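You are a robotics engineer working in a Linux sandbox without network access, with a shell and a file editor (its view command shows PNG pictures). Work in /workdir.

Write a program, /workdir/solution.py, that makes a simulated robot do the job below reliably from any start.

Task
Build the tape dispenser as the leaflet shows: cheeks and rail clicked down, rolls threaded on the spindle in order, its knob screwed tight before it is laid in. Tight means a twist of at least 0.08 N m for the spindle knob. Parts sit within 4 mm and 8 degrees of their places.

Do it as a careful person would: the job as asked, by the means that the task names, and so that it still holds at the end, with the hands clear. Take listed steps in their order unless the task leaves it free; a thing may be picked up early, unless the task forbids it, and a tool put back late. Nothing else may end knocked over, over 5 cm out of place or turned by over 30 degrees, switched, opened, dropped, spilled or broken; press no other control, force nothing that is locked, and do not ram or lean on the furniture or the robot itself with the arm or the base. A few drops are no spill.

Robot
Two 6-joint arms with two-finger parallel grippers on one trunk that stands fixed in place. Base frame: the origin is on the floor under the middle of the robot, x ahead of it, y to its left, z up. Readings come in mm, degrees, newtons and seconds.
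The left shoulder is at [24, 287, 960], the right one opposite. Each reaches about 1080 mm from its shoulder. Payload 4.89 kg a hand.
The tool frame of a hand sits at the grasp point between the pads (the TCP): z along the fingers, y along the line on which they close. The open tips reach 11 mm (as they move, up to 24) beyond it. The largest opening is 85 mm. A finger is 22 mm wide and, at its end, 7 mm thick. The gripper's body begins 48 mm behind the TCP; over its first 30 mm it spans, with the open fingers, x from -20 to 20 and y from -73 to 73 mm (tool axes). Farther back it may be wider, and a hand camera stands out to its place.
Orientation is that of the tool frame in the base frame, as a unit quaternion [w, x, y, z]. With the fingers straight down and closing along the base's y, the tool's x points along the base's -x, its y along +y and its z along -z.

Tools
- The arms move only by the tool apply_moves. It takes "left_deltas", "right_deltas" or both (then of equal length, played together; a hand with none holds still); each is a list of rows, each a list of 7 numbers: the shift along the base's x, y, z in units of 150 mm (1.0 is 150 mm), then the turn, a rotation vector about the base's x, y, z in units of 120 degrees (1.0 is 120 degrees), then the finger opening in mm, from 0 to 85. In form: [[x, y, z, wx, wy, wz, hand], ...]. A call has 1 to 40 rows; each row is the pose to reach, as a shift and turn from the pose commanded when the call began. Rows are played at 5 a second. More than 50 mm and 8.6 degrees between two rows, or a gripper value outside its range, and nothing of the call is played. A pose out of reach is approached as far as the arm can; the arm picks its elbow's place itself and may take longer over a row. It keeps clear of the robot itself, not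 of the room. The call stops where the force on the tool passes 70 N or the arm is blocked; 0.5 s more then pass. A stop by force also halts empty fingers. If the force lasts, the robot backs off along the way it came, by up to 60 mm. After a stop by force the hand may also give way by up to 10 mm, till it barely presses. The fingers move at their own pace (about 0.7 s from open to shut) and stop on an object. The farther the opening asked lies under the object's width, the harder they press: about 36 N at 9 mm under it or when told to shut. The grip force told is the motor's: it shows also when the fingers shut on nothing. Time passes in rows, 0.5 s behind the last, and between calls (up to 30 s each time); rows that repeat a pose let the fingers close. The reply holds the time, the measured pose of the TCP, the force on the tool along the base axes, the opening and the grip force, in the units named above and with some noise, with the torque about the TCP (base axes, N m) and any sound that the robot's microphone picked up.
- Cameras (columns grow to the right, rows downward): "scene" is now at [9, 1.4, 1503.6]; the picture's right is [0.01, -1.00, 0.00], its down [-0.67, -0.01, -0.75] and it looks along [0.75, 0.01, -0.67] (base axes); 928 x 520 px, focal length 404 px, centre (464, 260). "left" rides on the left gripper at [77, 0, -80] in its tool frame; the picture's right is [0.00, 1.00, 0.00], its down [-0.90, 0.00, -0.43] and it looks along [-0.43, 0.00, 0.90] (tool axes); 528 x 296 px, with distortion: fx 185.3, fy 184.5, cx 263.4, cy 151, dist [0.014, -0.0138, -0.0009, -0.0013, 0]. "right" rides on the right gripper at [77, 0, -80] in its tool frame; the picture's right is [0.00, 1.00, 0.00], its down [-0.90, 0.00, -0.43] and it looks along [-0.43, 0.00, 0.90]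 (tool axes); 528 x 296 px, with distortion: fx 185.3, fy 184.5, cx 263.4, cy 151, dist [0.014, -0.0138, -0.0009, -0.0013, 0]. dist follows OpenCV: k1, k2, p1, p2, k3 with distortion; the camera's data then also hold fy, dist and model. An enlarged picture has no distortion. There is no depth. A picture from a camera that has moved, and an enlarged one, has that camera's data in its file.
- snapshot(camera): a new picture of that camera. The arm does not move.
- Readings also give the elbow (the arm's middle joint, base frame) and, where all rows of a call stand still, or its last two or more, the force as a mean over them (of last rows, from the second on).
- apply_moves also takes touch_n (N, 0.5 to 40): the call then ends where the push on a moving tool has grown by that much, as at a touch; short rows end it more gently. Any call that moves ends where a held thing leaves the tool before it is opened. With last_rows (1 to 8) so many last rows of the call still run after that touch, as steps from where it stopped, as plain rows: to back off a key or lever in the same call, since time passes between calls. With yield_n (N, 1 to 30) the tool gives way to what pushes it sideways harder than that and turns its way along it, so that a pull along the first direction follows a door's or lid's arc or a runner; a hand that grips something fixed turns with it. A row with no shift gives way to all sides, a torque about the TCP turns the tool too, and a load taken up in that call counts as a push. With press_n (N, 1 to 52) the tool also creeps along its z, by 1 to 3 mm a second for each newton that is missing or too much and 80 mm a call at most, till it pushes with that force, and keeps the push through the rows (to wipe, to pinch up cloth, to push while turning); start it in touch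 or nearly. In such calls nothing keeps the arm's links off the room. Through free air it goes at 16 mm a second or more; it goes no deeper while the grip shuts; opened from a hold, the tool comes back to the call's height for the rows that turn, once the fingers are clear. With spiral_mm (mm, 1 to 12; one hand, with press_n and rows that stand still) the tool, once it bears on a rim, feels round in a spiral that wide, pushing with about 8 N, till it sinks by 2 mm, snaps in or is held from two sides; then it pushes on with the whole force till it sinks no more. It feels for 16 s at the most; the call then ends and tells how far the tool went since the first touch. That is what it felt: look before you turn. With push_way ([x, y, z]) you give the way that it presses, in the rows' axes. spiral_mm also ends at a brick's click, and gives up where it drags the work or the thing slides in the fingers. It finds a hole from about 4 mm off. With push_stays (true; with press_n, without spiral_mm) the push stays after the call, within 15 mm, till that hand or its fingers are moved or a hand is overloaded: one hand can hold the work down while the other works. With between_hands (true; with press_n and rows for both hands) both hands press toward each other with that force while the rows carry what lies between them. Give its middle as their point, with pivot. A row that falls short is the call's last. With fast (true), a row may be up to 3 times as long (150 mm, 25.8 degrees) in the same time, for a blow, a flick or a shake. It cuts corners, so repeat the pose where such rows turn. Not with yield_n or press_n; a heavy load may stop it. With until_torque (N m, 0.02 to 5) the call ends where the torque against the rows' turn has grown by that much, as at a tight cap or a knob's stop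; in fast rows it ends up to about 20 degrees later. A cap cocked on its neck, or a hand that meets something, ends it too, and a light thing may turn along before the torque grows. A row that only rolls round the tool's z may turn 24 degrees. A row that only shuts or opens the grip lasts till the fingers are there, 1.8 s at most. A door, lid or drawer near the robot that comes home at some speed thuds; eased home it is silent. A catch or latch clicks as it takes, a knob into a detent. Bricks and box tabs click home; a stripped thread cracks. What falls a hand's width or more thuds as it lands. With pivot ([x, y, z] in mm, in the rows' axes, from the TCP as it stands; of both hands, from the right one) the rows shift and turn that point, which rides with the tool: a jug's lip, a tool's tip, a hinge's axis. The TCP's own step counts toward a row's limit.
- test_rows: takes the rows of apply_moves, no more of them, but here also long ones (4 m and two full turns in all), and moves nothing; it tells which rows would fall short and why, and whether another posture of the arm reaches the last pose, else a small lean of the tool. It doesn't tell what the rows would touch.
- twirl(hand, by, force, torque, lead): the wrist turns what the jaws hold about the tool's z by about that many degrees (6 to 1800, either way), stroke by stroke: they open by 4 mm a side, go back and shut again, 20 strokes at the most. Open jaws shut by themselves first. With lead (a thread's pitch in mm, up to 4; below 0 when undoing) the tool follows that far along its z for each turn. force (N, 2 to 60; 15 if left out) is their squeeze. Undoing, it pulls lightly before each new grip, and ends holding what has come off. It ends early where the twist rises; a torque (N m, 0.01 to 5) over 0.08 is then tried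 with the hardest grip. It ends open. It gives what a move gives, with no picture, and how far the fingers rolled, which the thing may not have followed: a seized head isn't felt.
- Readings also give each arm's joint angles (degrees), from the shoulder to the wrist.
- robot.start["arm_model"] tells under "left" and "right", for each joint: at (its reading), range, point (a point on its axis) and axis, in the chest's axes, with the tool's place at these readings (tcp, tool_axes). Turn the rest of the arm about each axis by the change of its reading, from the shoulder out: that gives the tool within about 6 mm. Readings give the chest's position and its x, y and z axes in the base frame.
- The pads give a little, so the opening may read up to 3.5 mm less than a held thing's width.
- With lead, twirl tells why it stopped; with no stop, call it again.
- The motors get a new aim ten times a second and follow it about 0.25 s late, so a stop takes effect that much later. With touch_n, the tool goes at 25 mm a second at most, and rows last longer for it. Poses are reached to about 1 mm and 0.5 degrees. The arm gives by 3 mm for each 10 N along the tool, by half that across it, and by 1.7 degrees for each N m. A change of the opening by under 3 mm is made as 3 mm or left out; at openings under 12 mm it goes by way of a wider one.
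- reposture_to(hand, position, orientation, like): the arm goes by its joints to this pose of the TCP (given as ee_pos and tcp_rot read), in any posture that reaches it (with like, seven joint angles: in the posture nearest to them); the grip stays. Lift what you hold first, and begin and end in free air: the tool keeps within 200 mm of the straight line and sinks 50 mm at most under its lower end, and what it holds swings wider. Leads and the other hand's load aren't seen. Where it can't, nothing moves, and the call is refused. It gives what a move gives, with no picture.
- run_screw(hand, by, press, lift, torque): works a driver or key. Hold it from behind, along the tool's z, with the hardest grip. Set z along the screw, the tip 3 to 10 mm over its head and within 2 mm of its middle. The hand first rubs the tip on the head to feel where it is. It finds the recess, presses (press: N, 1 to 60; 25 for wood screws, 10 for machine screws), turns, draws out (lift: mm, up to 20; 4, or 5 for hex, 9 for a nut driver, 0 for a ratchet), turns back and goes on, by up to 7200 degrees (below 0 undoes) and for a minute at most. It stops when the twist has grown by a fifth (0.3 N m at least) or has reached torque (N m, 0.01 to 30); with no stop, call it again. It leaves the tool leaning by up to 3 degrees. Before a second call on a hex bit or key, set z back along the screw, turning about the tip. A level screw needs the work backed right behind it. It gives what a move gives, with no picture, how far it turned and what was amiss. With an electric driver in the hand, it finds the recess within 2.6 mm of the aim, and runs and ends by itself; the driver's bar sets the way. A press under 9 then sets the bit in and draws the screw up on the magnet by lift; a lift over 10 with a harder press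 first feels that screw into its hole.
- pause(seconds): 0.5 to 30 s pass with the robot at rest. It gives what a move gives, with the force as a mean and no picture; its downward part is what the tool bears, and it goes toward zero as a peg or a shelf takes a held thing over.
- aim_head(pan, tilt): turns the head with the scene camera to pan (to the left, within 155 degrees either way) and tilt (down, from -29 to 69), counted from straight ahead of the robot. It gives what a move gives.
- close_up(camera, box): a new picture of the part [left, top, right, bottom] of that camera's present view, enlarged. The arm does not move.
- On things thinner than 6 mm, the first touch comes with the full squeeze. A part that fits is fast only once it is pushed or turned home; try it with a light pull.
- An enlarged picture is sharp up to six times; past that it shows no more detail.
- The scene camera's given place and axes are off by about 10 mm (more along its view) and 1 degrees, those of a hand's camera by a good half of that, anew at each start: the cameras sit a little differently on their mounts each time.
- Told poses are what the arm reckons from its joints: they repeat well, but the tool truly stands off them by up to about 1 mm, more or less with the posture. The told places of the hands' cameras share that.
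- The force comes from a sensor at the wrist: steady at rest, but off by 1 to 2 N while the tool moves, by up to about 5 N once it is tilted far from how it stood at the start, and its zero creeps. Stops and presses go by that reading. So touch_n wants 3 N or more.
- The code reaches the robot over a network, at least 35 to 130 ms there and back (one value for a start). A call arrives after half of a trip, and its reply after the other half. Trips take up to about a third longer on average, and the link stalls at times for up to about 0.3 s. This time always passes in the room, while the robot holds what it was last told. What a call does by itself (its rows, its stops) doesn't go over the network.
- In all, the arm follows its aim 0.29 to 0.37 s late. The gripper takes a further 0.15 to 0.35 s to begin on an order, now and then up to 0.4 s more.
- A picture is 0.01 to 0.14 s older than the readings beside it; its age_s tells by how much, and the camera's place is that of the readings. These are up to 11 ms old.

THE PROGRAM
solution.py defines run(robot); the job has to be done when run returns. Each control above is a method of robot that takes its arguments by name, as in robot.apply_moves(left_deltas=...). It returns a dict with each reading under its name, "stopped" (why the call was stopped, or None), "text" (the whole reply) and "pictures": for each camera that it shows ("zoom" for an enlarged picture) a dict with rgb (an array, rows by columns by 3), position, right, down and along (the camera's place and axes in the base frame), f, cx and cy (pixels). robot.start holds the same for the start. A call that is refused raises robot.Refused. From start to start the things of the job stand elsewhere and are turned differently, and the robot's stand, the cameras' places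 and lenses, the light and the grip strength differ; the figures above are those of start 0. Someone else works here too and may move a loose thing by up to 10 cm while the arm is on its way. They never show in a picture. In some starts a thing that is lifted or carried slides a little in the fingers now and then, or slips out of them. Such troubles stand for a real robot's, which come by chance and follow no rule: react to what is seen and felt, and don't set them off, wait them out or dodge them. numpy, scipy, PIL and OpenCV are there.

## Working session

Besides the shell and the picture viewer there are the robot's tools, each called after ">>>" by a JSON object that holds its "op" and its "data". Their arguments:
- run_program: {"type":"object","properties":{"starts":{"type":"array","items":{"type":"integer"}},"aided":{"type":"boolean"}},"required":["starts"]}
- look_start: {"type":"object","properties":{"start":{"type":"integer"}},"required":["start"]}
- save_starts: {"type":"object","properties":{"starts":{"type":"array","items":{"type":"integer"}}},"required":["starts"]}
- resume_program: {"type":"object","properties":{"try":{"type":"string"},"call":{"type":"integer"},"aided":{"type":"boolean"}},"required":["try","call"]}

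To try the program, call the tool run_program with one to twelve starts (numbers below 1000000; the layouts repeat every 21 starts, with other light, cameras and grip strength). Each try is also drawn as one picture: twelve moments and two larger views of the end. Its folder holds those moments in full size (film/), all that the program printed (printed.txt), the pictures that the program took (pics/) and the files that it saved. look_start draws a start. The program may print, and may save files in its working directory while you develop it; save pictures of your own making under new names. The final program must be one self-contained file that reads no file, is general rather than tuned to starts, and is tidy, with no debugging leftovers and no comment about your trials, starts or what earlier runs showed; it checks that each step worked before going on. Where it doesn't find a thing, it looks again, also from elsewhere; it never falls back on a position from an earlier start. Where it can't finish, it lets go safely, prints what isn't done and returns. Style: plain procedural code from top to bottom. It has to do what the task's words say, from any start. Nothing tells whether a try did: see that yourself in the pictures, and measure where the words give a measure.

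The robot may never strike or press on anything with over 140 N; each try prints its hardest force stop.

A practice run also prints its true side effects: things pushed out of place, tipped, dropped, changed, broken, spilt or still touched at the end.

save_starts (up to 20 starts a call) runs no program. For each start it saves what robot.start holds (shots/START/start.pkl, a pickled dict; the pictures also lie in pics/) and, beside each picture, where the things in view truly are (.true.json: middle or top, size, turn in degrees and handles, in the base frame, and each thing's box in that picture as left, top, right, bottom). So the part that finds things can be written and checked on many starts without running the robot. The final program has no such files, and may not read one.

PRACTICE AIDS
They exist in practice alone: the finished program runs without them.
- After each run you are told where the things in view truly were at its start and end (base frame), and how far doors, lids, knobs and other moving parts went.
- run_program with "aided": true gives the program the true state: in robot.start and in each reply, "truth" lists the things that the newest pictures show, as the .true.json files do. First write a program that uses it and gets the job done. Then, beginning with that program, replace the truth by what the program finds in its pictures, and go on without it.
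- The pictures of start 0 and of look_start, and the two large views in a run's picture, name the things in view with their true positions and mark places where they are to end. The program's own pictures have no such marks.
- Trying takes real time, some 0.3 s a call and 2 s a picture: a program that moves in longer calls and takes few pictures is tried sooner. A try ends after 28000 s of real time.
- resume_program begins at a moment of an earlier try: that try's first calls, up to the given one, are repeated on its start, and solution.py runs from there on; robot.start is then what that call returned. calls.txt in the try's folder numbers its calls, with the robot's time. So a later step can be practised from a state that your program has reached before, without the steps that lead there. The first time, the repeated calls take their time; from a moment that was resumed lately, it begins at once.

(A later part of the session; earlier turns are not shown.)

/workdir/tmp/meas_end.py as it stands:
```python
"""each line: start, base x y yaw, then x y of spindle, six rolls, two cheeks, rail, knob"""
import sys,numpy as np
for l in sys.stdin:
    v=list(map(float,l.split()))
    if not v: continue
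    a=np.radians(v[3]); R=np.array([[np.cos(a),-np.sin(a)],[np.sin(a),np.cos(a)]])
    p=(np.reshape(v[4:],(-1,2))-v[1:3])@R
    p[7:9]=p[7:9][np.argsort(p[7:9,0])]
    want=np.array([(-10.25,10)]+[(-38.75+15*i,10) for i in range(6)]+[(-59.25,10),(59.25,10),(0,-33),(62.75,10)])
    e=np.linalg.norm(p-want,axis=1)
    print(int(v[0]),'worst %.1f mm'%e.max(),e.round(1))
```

```bash
cd /workdir && python tmp/meas_end.py <<'EOF'
955 857 43 161 864 31 891 22 877 27 862 32 847 37 832 42 817 47 910 15 798 53 868 75 795 55
957 901 60 -90 911 71 911 100 911 85 911 68 911 53 911 38 912 22 911 119 911 1 868 60 912 -2
962 910 -39 -91 921 -28 921 1 921 -14 921 -31 921 -46 921 -62 921 -77 921 19 920 -99 877 -39 920 -101
964 767 10 36 751 11 728 -6 741 3 753 13 766 21 778 30 792 40 713 -16 809 52 786 -17 811 54
968 845 -63 82 833 -73 828 -101 831 -86 833 -69 835 -54 837 -39 840 -24 827 -120 843 -3 878 -68 843 0
972 671 -1 -136 687 -1 707 19 696 9 684 -3 673 -13 662 -25 651 -35 721 32 636 -49 648 23 633 -52
EOF
for s in 955 957 962 964 968 972; do echo == $s; grep -iE 'twirl|torque' runs/078_start$s/calls.txt | tail -3 | cut -c1-260; done; ls runs/078_start955 | head
```

```text
955 worst 3.0 mm [1.  1.2 1.4 1.3 1.6 2.3 3.  0.8 0.3 0.8 1.2]
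957 worst 2.0 mm [0.8 1.2 1.2 0.8 0.8 0.8 2.  0.2 0.2 0.  1.2]
962 worst 2.3 mm [1.2 1.5 1.5 1.  1.3 2.1 2.3 1.1 1.2 0.6 1.4]
964 worst 2.2 mm [2.1 2.2 1.4 1.  0.8 0.7 1.7 0.8 0.9 0.5 1.3]
968 worst 2.0 mm [1.4 2.  1.2 1.5 1.7 1.9 1.7 0.3 0.3 0.5 1. ]
972 worst 2.1 mm [1.7 1.2 1.2 0.9 0.6 2.1 1.8 1.1 0.8 0.3 0.3]
== 955
357 1017.3 s twirl
358 1085.6 s twirl
359 1123.8 s twirl
== 957
293 799.8 s twirl
294 866.9 s twirl
295 903.4 s twirl
== 962
321 855.8 s twirl
322 921.2 s twirl
323 958.0 s twirl
== 964
341 931.0 s twirl
342 997.5 s twirl
343 1034.9 s twirl
== 968
303 804.8 s twirl
304 872.9 s twirl
305 910.0 s twirl
== 972
306 797.9 s twirl
307 863.4 s twirl
308 900.5 s twirl
calls.txt
film
film.png
pics
printed.txt
solution.py
```

View /workdir/runs/078_start955/film.png

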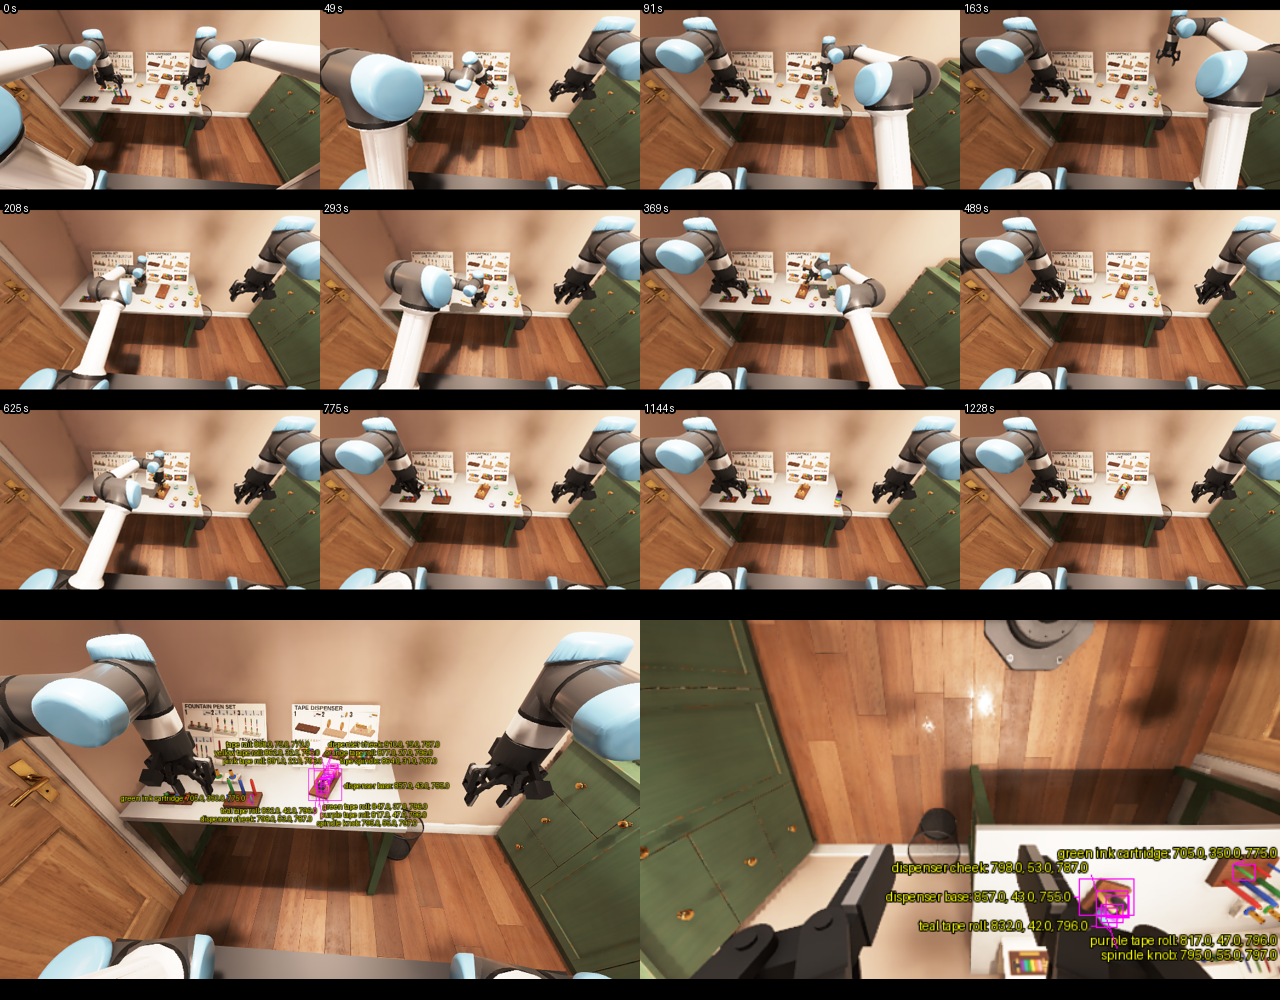

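```bash
cd /workdir && cmp solution.py tmp/final_f.py && ls runs | sed 's/.*start//' | sort -n | uniq | tail -12 | tr '\n' ' '
```

```text
924 926 930 933 941 942 955 957 962 964 968 972 
```

>>> {"op": "run_program", "data": {"starts": [987,991,995,1000,1002,1007]}}

```text
start 987: the program ran to its end; ended at 1279 s after 456 calls; force stops 0; side effects: none; picture: runs/079_start987/film.png
truly, at the start (base frame, mm): dispenser base middle [968.0, 3.0, 755.0], turned -85.0 degrees; tape spindle middle [859.0, 18.0, 809.0], turned -135.0 degrees; pink tape roll middle [912.0, -177.0, 747.0], turned 11.0 degrees; orange tape roll middle [845.0, -69.0, 747.0], turned -108.0 degrees; yellow tape roll middle [940.0, -281.0, 747.0], turned 46.0 degrees; green tape roll middle [759.0, -73.0, 747.0], turned 88.0 degrees; teal tape roll middle [731.0, -244.0, 747.0], turned 18.0 degrees; purple tape roll middle [773.0, -157.0, 747.0], turned -5.0 degrees; dispenser cheek middle [823.0, 139.0, 747.0], turned 111.0 degrees; dispenser cheek middle [770.0, 38.0, 747.0], turned -143.0 degrees; tape rail middle [966.0, 326.0, 747.0], turned 169.0 degrees; spindle knob middle [730.0, 123.0, 756.0], turned -52.0 degrees; green ink cartridge middle [755.0, 350.0, 775.0], turned 180.0 degrees; red pen barrel middle [805.0, 350.0, 805.0], turned 180.0 degrees; blue pen barrel middle [805.0, 400.0, 805.0], turned 180.0 degrees; peg block middle [780.0, 400.0, 759.0], turned -90.0 degrees
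truly, at the end (base frame, mm): dispenser base middle [927.0, 3.0, 755.0], turned -94.0 degrees; tape spindle middle [938.0, 14.0, 797.0], turned -4.0 degrees; pink tape roll middle [940.0, 42.0, 796.0], turned 176.0 degrees; orange tape roll middle [939.0, 27.0, 796.0], turned -4.0 degrees; yellow tape roll middle [937.0, 10.0, 796.0], turned 175.0 degrees; green tape roll middle [936.0, -5.0, 796.0], turned 175.0 degrees; teal tape roll middle [935.0, -20.0, 796.0], turned 175.0 degrees; purple tape roll middle [934.0, -35.0, 796.0], turned 176.0 degrees; dispenser cheek middle [932.0, -56.0, 787.0], turned 86.0 degrees; dispenser cheek middle [941.0, 61.0, 787.0], turned 86.0 degrees; tape rail middle [894.0, 6.0, 773.0], turned -94.0 degrees; spindle knob middle [932.0, -59.0, 797.0], turned 176.0 degrees
Setback: the left arm was stopped: stopped in row 11 (left hand): the held thing left the tool; the commanded pose is now the measured one.
Setback: the right arm was stopped: stopped in row 10 (right hand): the held thing left the tool; the commanded pose is now the measured one.
Setback: the roll teal is not where it was.
The tape dispenser is built.

start 991: the program ran to its end; ended at 1147 s after 383 calls; force stops 0; side effects: none; picture: runs/079_start991/film.png
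truly, at the start (base frame, mm): dispenser base middle [863.0, 118.0, 755.0], turned -90.0 degrees; tape spindle middle [834.0, 276.0, 809.0], turned -180.0 degrees; pink tape roll middle [875.0, -154.0, 747.0], turned 85.0 degrees; orange tape roll middle [740.0, 47.0, 747.0], turned -75.0 degrees; yellow tape roll middle [907.0, -62.0, 747.0], turned -139.0 degrees; green tape roll middle [824.0, -20.0, 747.0], turned 171.0 degrees; teal tape roll middle [796.0, -118.0, 747.0], turned 54.0 degrees; purple tape roll middle [727.0, -31.0, 747.0], turned 42.0 degrees; dispenser cheek middle [920.0, 313.0, 747.0], turned -64.0 degrees; dispenser cheek middle [695.0, 133.0, 747.0], turned 157.0 degrees; tape rail middle [697.0, 210.0, 747.0], turned 164.0 degrees; spindle knob middle [837.0, 385.0, 756.0], turned 58.0 degrees; red pen barrel middle [755.0, 450.0, 805.0], turned 180.0 degrees; green ink cartridge middle [705.0, 450.0, 775.0], turned 180.0 degrees; blue pen barrel middle [755.0, 500.0, 805.0], turned 180.0 degrees; red ink cartridge middle [705.0, 500.0, 775.0], turned 180.0 degrees
truly, at the end (base frame, mm): dispenser base middle [864.0, 118.0, 755.0], turned -90.0 degrees; tape spindle middle [873.0, 130.0, 797.0], turned 0.0 degrees; pink tape roll middle [873.0, 159.0, 796.0], turned 0.0 degrees; orange tape roll middle [873.0, 144.0, 796.0], turned -180.0 degrees; yellow tape roll middle [873.0, 127.0, 796.0], turned 0.0 degrees; green tape roll middle [873.0, 112.0, 796.0], turned 0.0 degrees; teal tape roll middle [873.0, 96.0, 796.0], turned 0.0 degrees; purple tape roll middle [873.0, 81.0, 796.0], turned 0.0 degrees; dispenser cheek middle [874.0, 177.0, 787.0], turned -90.0 degrees; dispenser cheek middle [874.0, 59.0, 787.0], turned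 90.0 degrees; tape rail middle [831.0, 118.0, 773.0], turned -90.0 degrees; spindle knob middle [873.0, 57.0, 797.0], turned 0.0 degrees
Setback: the cheek two is not where it was.
The tape dispenser is built.

start 995: the program ran to its end; ended at 1054 s after 367 calls; force stops 0; side effects: none; picture: runs/079_start995/film.png
truly, at the start (base frame, mm): dispenser base middle [920.0, -77.0, 755.0], turned -87.0 degrees; tape spindle middle [681.0, -279.0, 809.0], turned 89.0 degrees; pink tape roll middle [812.0, -336.0, 747.0], turned 89.0 degrees; orange tape roll middle [701.0, -352.0, 747.0], turned 152.0 degrees; yellow tape roll middle [774.0, -133.0, 747.0], turned -83.0 degrees; green tape roll middle [769.0, -242.0, 747.0], turned -19.0 degrees; teal tape roll middle [785.0, -62.0, 747.0], turned 60.0 degrees; purple tape roll middle [909.0, -308.0, 747.0], turned -178.0 degrees; dispenser cheek middle [782.0, 30.0, 747.0], turned -173.0 degrees; dispenser cheek middle [894.0, 228.0, 747.0], turned 179.0 degrees; tape rail middle [915.0, 91.0, 747.0], turned -112.0 degrees; spindle knob middle [688.0, 4.0, 756.0], turned 41.0 degrees; red pen barrel middle [755.0, 250.0, 805.0], turned 180.0 degrees; blue pen barrel middle [755.0, 300.0, 805.0], turned 180.0 degrees; green ink cartridge middle [705.0, 250.0, 775.0], turned 180.0 degrees; red ink cartridge middle [705.0, 300.0, 775.0], turned 180.0 degrees
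truly, at the end (base frame, mm): dispenser base middle [919.0, -77.0, 755.0], turned -87.0 degrees; tape spindle middle [929.0, -64.0, 797.0], turned 2.0 degrees; pink tape roll middle [928.0, -36.0, 796.0], turned -178.0 degrees; orange tape roll middle [928.0, -51.0, 796.0], turned -178.0 degrees; yellow tape roll middle [929.0, -66.0, 796.0], turned -177.0 degrees; green tape roll middle [930.0, -84.0, 796.0], turned 2.0 degrees; teal tape roll middle [930.0, -99.0, 796.0], turned 2.0 degrees; purple tape roll middle [931.0, -114.0, 796.0], turned -177.0 degrees; dispenser cheek middle [932.0, -135.0, 787.0], turned 93.0 degrees; dispenser cheek middle [926.0, -17.0, 787.0], turned 93.0 degrees; tape rail middle [886.0, -78.0, 773.0], turned 93.0 degrees; spindle knob middle [932.0, -138.0, 797.0], turned -177.0 degrees; blue ink cartridge middle [705.0, 350.0, 775.0], turned 180.0 degrees
The tape dispenser is built.

start 1000: the program ran to its end; ended at 1061 s after 378 calls; force stops 0; side effects: none; picture: runs/079_start1000/film.png
truly, at the start (base frame, mm): dispenser base middle [636.0, 66.0, 755.0], turned 46.0 degrees; tape spindle middle [450.0, 129.0, 809.0], turned 138.0 degrees; pink tape roll middle [517.0, -110.0, 747.0], turned -50.0 degrees; orange tape roll middle [366.0, -72.0, 747.0], turned 88.0 degrees; yellow tape roll middle [408.0, -140.0, 747.0], turned 48.0 degrees; green tape roll middle [320.0, -13.0, 747.0], turned -156.0 degrees; teal tape roll middle [536.0, -228.0, 747.0], turned 60.0 degrees; purple tape roll middle [788.0, 173.0, 747.0], turned -16.0 degrees; dispenser cheek middle [470.0, 37.0, 747.0], turned -145.0 degrees; dispenser cheek middle [571.0, 223.0, 747.0], turned 127.0 degrees; tape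 rail middle [670.0, 236.0, 747.0], turned 45.0 degrees; spindle knob middle [441.0, -42.0, 756.0], turned -135.0 degrees; leaflet middle [768.0, -97.0, 873.0], turned -135.0 degrees; red pen barrel middle [781.0, 350.0, 805.0], turned 135.0 degrees; green ink cartridge middle [746.0, 385.0, 775.0], turned 135.0 degrees; blue pen barrel middle [817.0, 385.0, 805.0], turned 135.0 degrees
truly, at the end (base frame, mm): dispenser base middle [636.0, 66.0, 755.0], turned 46.0 degrees; tape spindle middle [621.0, 65.0, 797.0], turned -44.0 degrees; pink tape roll middle [601.0, 44.0, 796.0], turned 136.0 degrees; orange tape roll middle [611.0, 55.0, 796.0], turned -44.0 degrees; yellow tape roll middle [623.0, 66.0, 796.0], turned 136.0 degrees; green tape roll middle [633.0, 77.0, 796.0], turned -44.0 degrees; teal tape roll middle [645.0, 89.0, 796.0], turned -44.0 degrees; purple tape roll middle [656.0, 100.0, 796.0], turned 136.0 degrees; dispenser cheek middle [670.0, 116.0, 787.0], turned -134.0 degrees; dispenser cheek middle [588.0, 31.0, 787.0], turned -134.0 degrees; tape rail middle [660.0, 43.0, 773.0], turned 46.0 degrees; spindle knob middle [673.0, 117.0, 797.0], turned -44.0 degrees
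The tape dispenser is built.

start 1002: the program ran to its end; ended at 1254 s after 412 calls; force stops 0; side effects: none; picture: runs/079_start1002/film.png
truly, at the start (base frame, mm): dispenser base middle [900.0, 60.0, 755.0], turned -90.0 degrees; tape spindle middle [812.0, 258.0, 809.0], turned -103.0 degrees; pink tape roll middle [839.0, -184.0, 747.0], turned 66.0 degrees; orange tape roll middle [683.0, -39.0, 747.0], turned 90.0 degrees; yellow tape roll middle [780.0, -106.0, 747.0], turned -140.0 degrees; green tape roll middle [753.0, -185.0, 747.0], turned -134.0 degrees; teal tape roll middle [796.0, -19.0, 747.0], turned -39.0 degrees; purple tape roll middle [909.0, -106.0, 747.0], turned -58.0 degrees; dispenser cheek middle [923.0, 243.0, 747.0], turned -146.0 degrees; dispenser cheek middle [839.0, 353.0, 747.0], turned 122.0 degrees; tape rail middle [934.0, 348.0, 747.0], turned -111.0 degrees; spindle knob middle [782.0, 88.0, 756.0], turned -48.0 degrees; red pen barrel middle [755.0, 400.0, 805.0], turned 180.0 degrees; green ink cartridge middle [705.0, 400.0, 775.0], turned 180.0 degrees; blue pen barrel middle [755.0, 450.0, 805.0], turned 180.0 degrees; red ink cartridge middle [705.0, 450.0, 775.0], turned 180.0 degrees
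truly, at the end (base frame, mm): dispenser base middle [900.0, 59.0, 755.0], turned -90.0 degrees; tape spindle middle [910.0, 70.0, 797.0], turned 0.0 degrees; pink tape roll middle [910.0, 99.0, 796.0], turned 0.0 degrees; orange tape roll middle [909.0, 84.0, 796.0], turned 0.0 degrees; yellow tape roll middle [909.0, 68.0, 796.0], turned -1.0 degrees; green tape roll middle [910.0, 53.0, 796.0], turned 180.0 degrees; teal tape roll middle [909.0, 38.0, 796.0], turned 180.0 degrees; purple tape roll middle [910.0, 21.0, 796.0], turned 180.0 degrees; dispenser cheek middle [910.0, 118.0, 787.0], turned 90.0 degrees; dispenser cheek middle [910.0, 0.0, 787.0], turned -90.0 degrees; tape rail middle [867.0, 59.0, 773.0], turned -90.0 degrees; spindle knob middle [909.0, -3.0, 797.0], turned 180.0 degrees
Setback: the left arm was stopped: stopped in row 7 (left hand): the held thing left the tool; the commanded pose is now the measured one.
Setback: the left arm was stopped: stopped in row 10 (left hand): the held thing left the tool; the commanded pose is now the measured one.
Setback: the left arm was stopped: stopped in row 6 (left hand): the held thing left the tool; the commanded pose is now the measured one.
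The tape dispenser is built.

start 1007: the program ran to its end; ended at 1009 s after 346 calls; force stops 0; side effects: none; picture: runs/079_start1007/film.png
truly, at the start (base frame, mm): dispenser base middle [712.0, -94.0, 755.0], turned -134.0 degrees; tape spindle middle [502.0, 44.0, 809.0], turned -130.0 degrees; pink tape roll middle [451.0, -92.0, 747.0], turned -153.0 degrees; orange tape roll middle [537.0, -70.0, 747.0], turned -75.0 degrees; yellow tape roll middle [597.0, -188.0, 747.0], turned -114.0 degrees; green tape roll middle [497.0, -253.0, 747.0], turned -75.0 degrees; teal tape roll middle [626.0, 0.0, 747.0], turned 54.0 degrees; purple tape roll middle [466.0, -181.0, 747.0], turned -49.0 degrees; dispenser cheek middle [865.0, 175.0, 747.0], turned 65.0 degrees; dispenser cheek middle [844.0, 51.0, 747.0], turned 2.0 degrees; tape rail middle [733.0, 79.0, 747.0], turned -18.0 degrees; spindle knob middle [632.0, 186.0, 756.0], turned 19.0 degrees; leaflet middle [844.0, -194.0, 873.0], turned -135.0 degrees; red pen barrel middle [852.0, 279.0, 805.0], turned 135.0 degrees; green ink cartridge middle [817.0, 315.0, 775.0], turned 135.0 degrees
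truly, at the end (base frame, mm): dispenser base middle [712.0, -94.0, 755.0], turned -134.0 degrees; tape spindle middle [728.0, -94.0, 797.0], turned -44.0 degrees; pink tape roll middle [748.0, -73.0, 796.0], turned -44.0 degrees; orange tape roll middle [737.0, -84.0, 796.0], turned 136.0 degrees; yellow tape roll middle [726.0, -95.0, 796.0], turned -44.0 degrees; green tape roll middle [715.0, -106.0, 796.0], turned 136.0 degrees; teal tape roll middle [705.0, -117.0, 796.0], turned 136.0 degrees; purple tape roll middle [693.0, -129.0, 796.0], turned 136.0 degrees; dispenser cheek middle [679.0, -144.0, 787.0], turned 46.0 degrees; dispenser cheek middle [761.0, -59.0, 787.0], turned 46.0 degrees; tape rail middle [689.0, -71.0, 773.0], turned -134.0 degrees; spindle knob middle [677.0, -146.0, 797.0], turned 136.0 degrees
The tape dispenser is built.
```

```bash
cd /workdir && python tmp/meas_end.py <<'EOF'
987 927 3 -94 938 14 940 42 939 27 937 10 936 -5 935 -20 934 -35 932 -56 941 61 894 6 932 -59
991 864 118 -90 873 130 873 159 873 144 873 127 873 112 873 96 873 81 874 177 874 59 831 118 873 57
995 919 -77 -87 929 -64 928 -36 928 -51 929 -66 930 -84 930 -99 931 -114 932 -135 926 -17 886 -78 932 -138
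1000 636 66 46 621 65 601 44 611 55 623 66 633 77 645 89 656 100 670 116 588 31 660 43 673 117
1002 900 59 -90 910 70 910 99 909 84 909 68 910 53 909 38 910 21 910 118 910 0 867 59 909 -3
1007 712 -94 -134 728 -94 748 -73 737 -84 726 -95 715 -106 705 -117 693 -129 679 -144 761 -59 689 -71 677 -146
EOF
cmp solution.py tmp/final_f.py && cmp solution.py runs/079_start1007/solution.py && echo same; grep -nE 'open\(|pickle|import os|truth|aided' solution.py; grep -n '#' solution.py | cut -c1-130; ls runs/079_start1002/pics | tail -6; ls runs/079_start1002/film
```

```text
987 worst 1.5 mm [1.5 1.1 1.1 1.2 1.2 1.2 1.2 0.4 1.2 0.7 1.4]
991 worst 2.5 mm [2.  2.5 2.5 1.  1.  1.3 1.3 0.2 0.2 0.  2. ]
995 worst 2.3 mm [2.3 2.1 1.8 1.8 1.5 1.3 1.3 0.3 0.7 0.7 1.2]
1000 worst 2.2 mm [0.9 1.4 1.6 0.7 0.5 1.6 2.2 0.8 0.4 0.3 1.2]
1002 worst 1.8 mm [0.8 1.2 1.6 1.  0.2 1.  1.8 0.2 0.2 0.  1.3]
1007 worst 2.2 mm [1.7 1.9 1.3 0.8 0.6 1.  2.2 0.9 1.1 0.7 1.4]
same
43:# ---------------------------------------------------------------- poses
107:# ---------------------------------------------------------------- shapes
169:# the ways in which a thing can rest, each with the turn about the upright after which it looks the same
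273:# ---------------------------------------------------------------- the arms and what they could hit
416:# ---------------------------------------------------------------- moving
540:# ---------------------------------------------------------------- pictures
543:# the shifts and turns that a fit may make
611:# ---------------------------------------------------------------- fitting a shape to the edges in a picture
758:# ---------------------------------------------------------------- searching a picture for a thing
760:# hue, its spread and the least saturation
984:# ---------------------------------------------------------------- finding things
1427:# ---------------------------------------------------------------- choosing grasps
1434:# lines on which the fingers can close: a point between the pads, the line's direction, the width there
1523:# ---------------------------------------------------------------- taking things and letting them go
1681:# ---------------------------------------------------------------- handing over
1737:# ---------------------------------------------------------------- making room
1917:# ---------------------------------------------------------------- the steps of the leaflet
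2339:# ---------------------------------------------------------------- the whole job
440_zoom.json
440_zoom.png
453_zoom.json
453_zoom.png
456_zoom.json
456_zoom.png
00_0s.png
01_60s.png
02_88s.png
03_163s.png
04_227s.png
05_320s.png
06_402s.png
07_545s.png
08_675s.png
09_916s.png
10_1110s.png
11_1254s.png
```

View /workdir/runs/079_start1002/film.png

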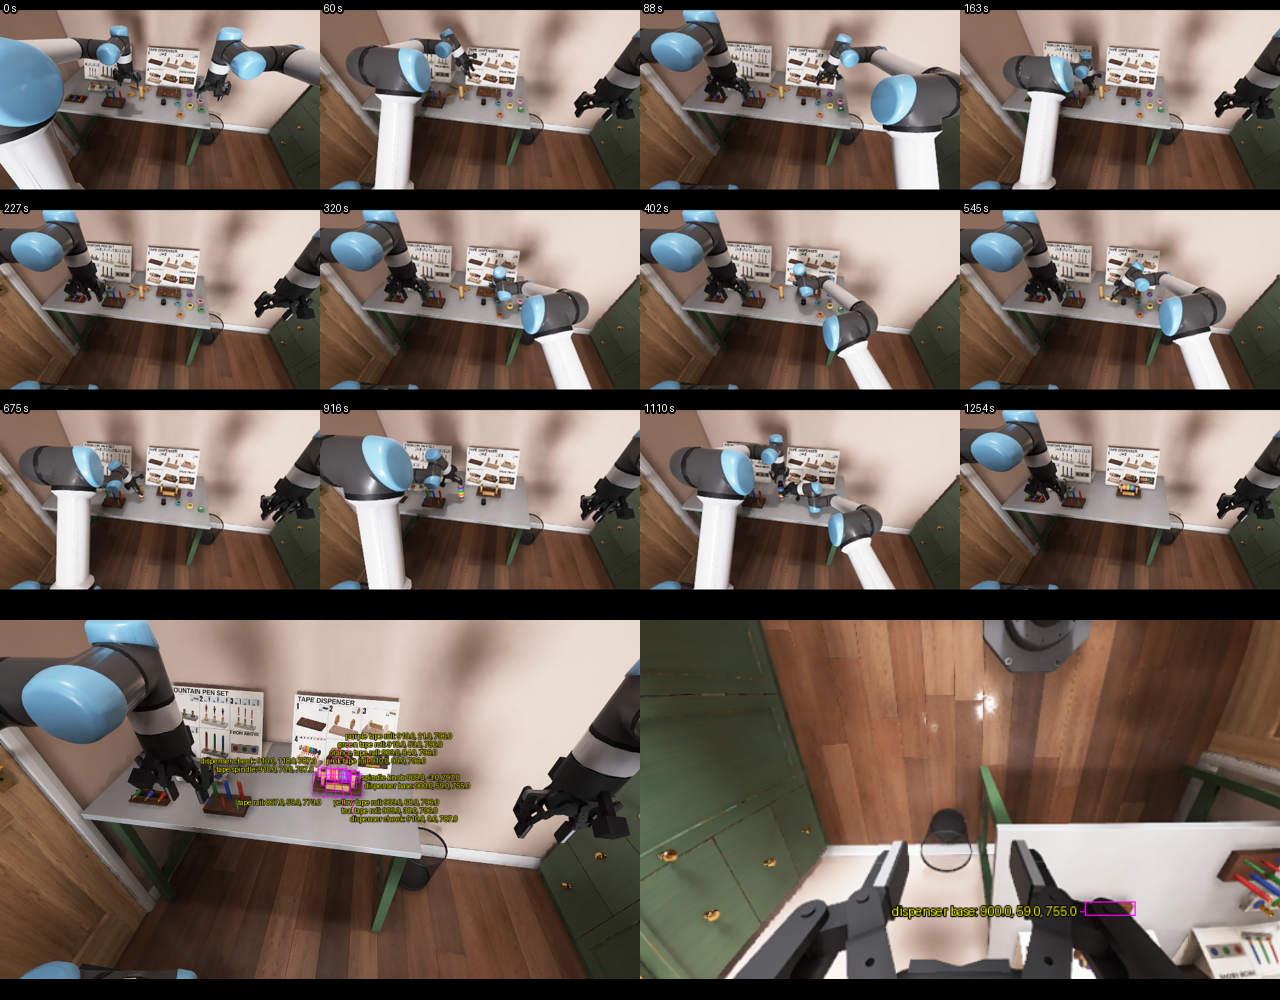

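View /workdir/runs/079_start1002/pics/456_zoom.png

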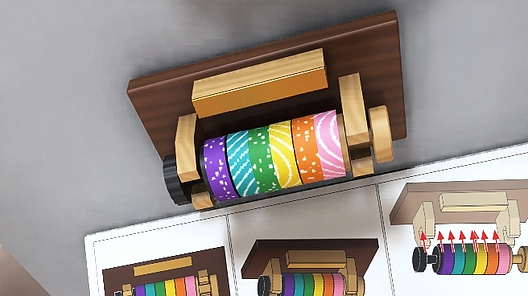

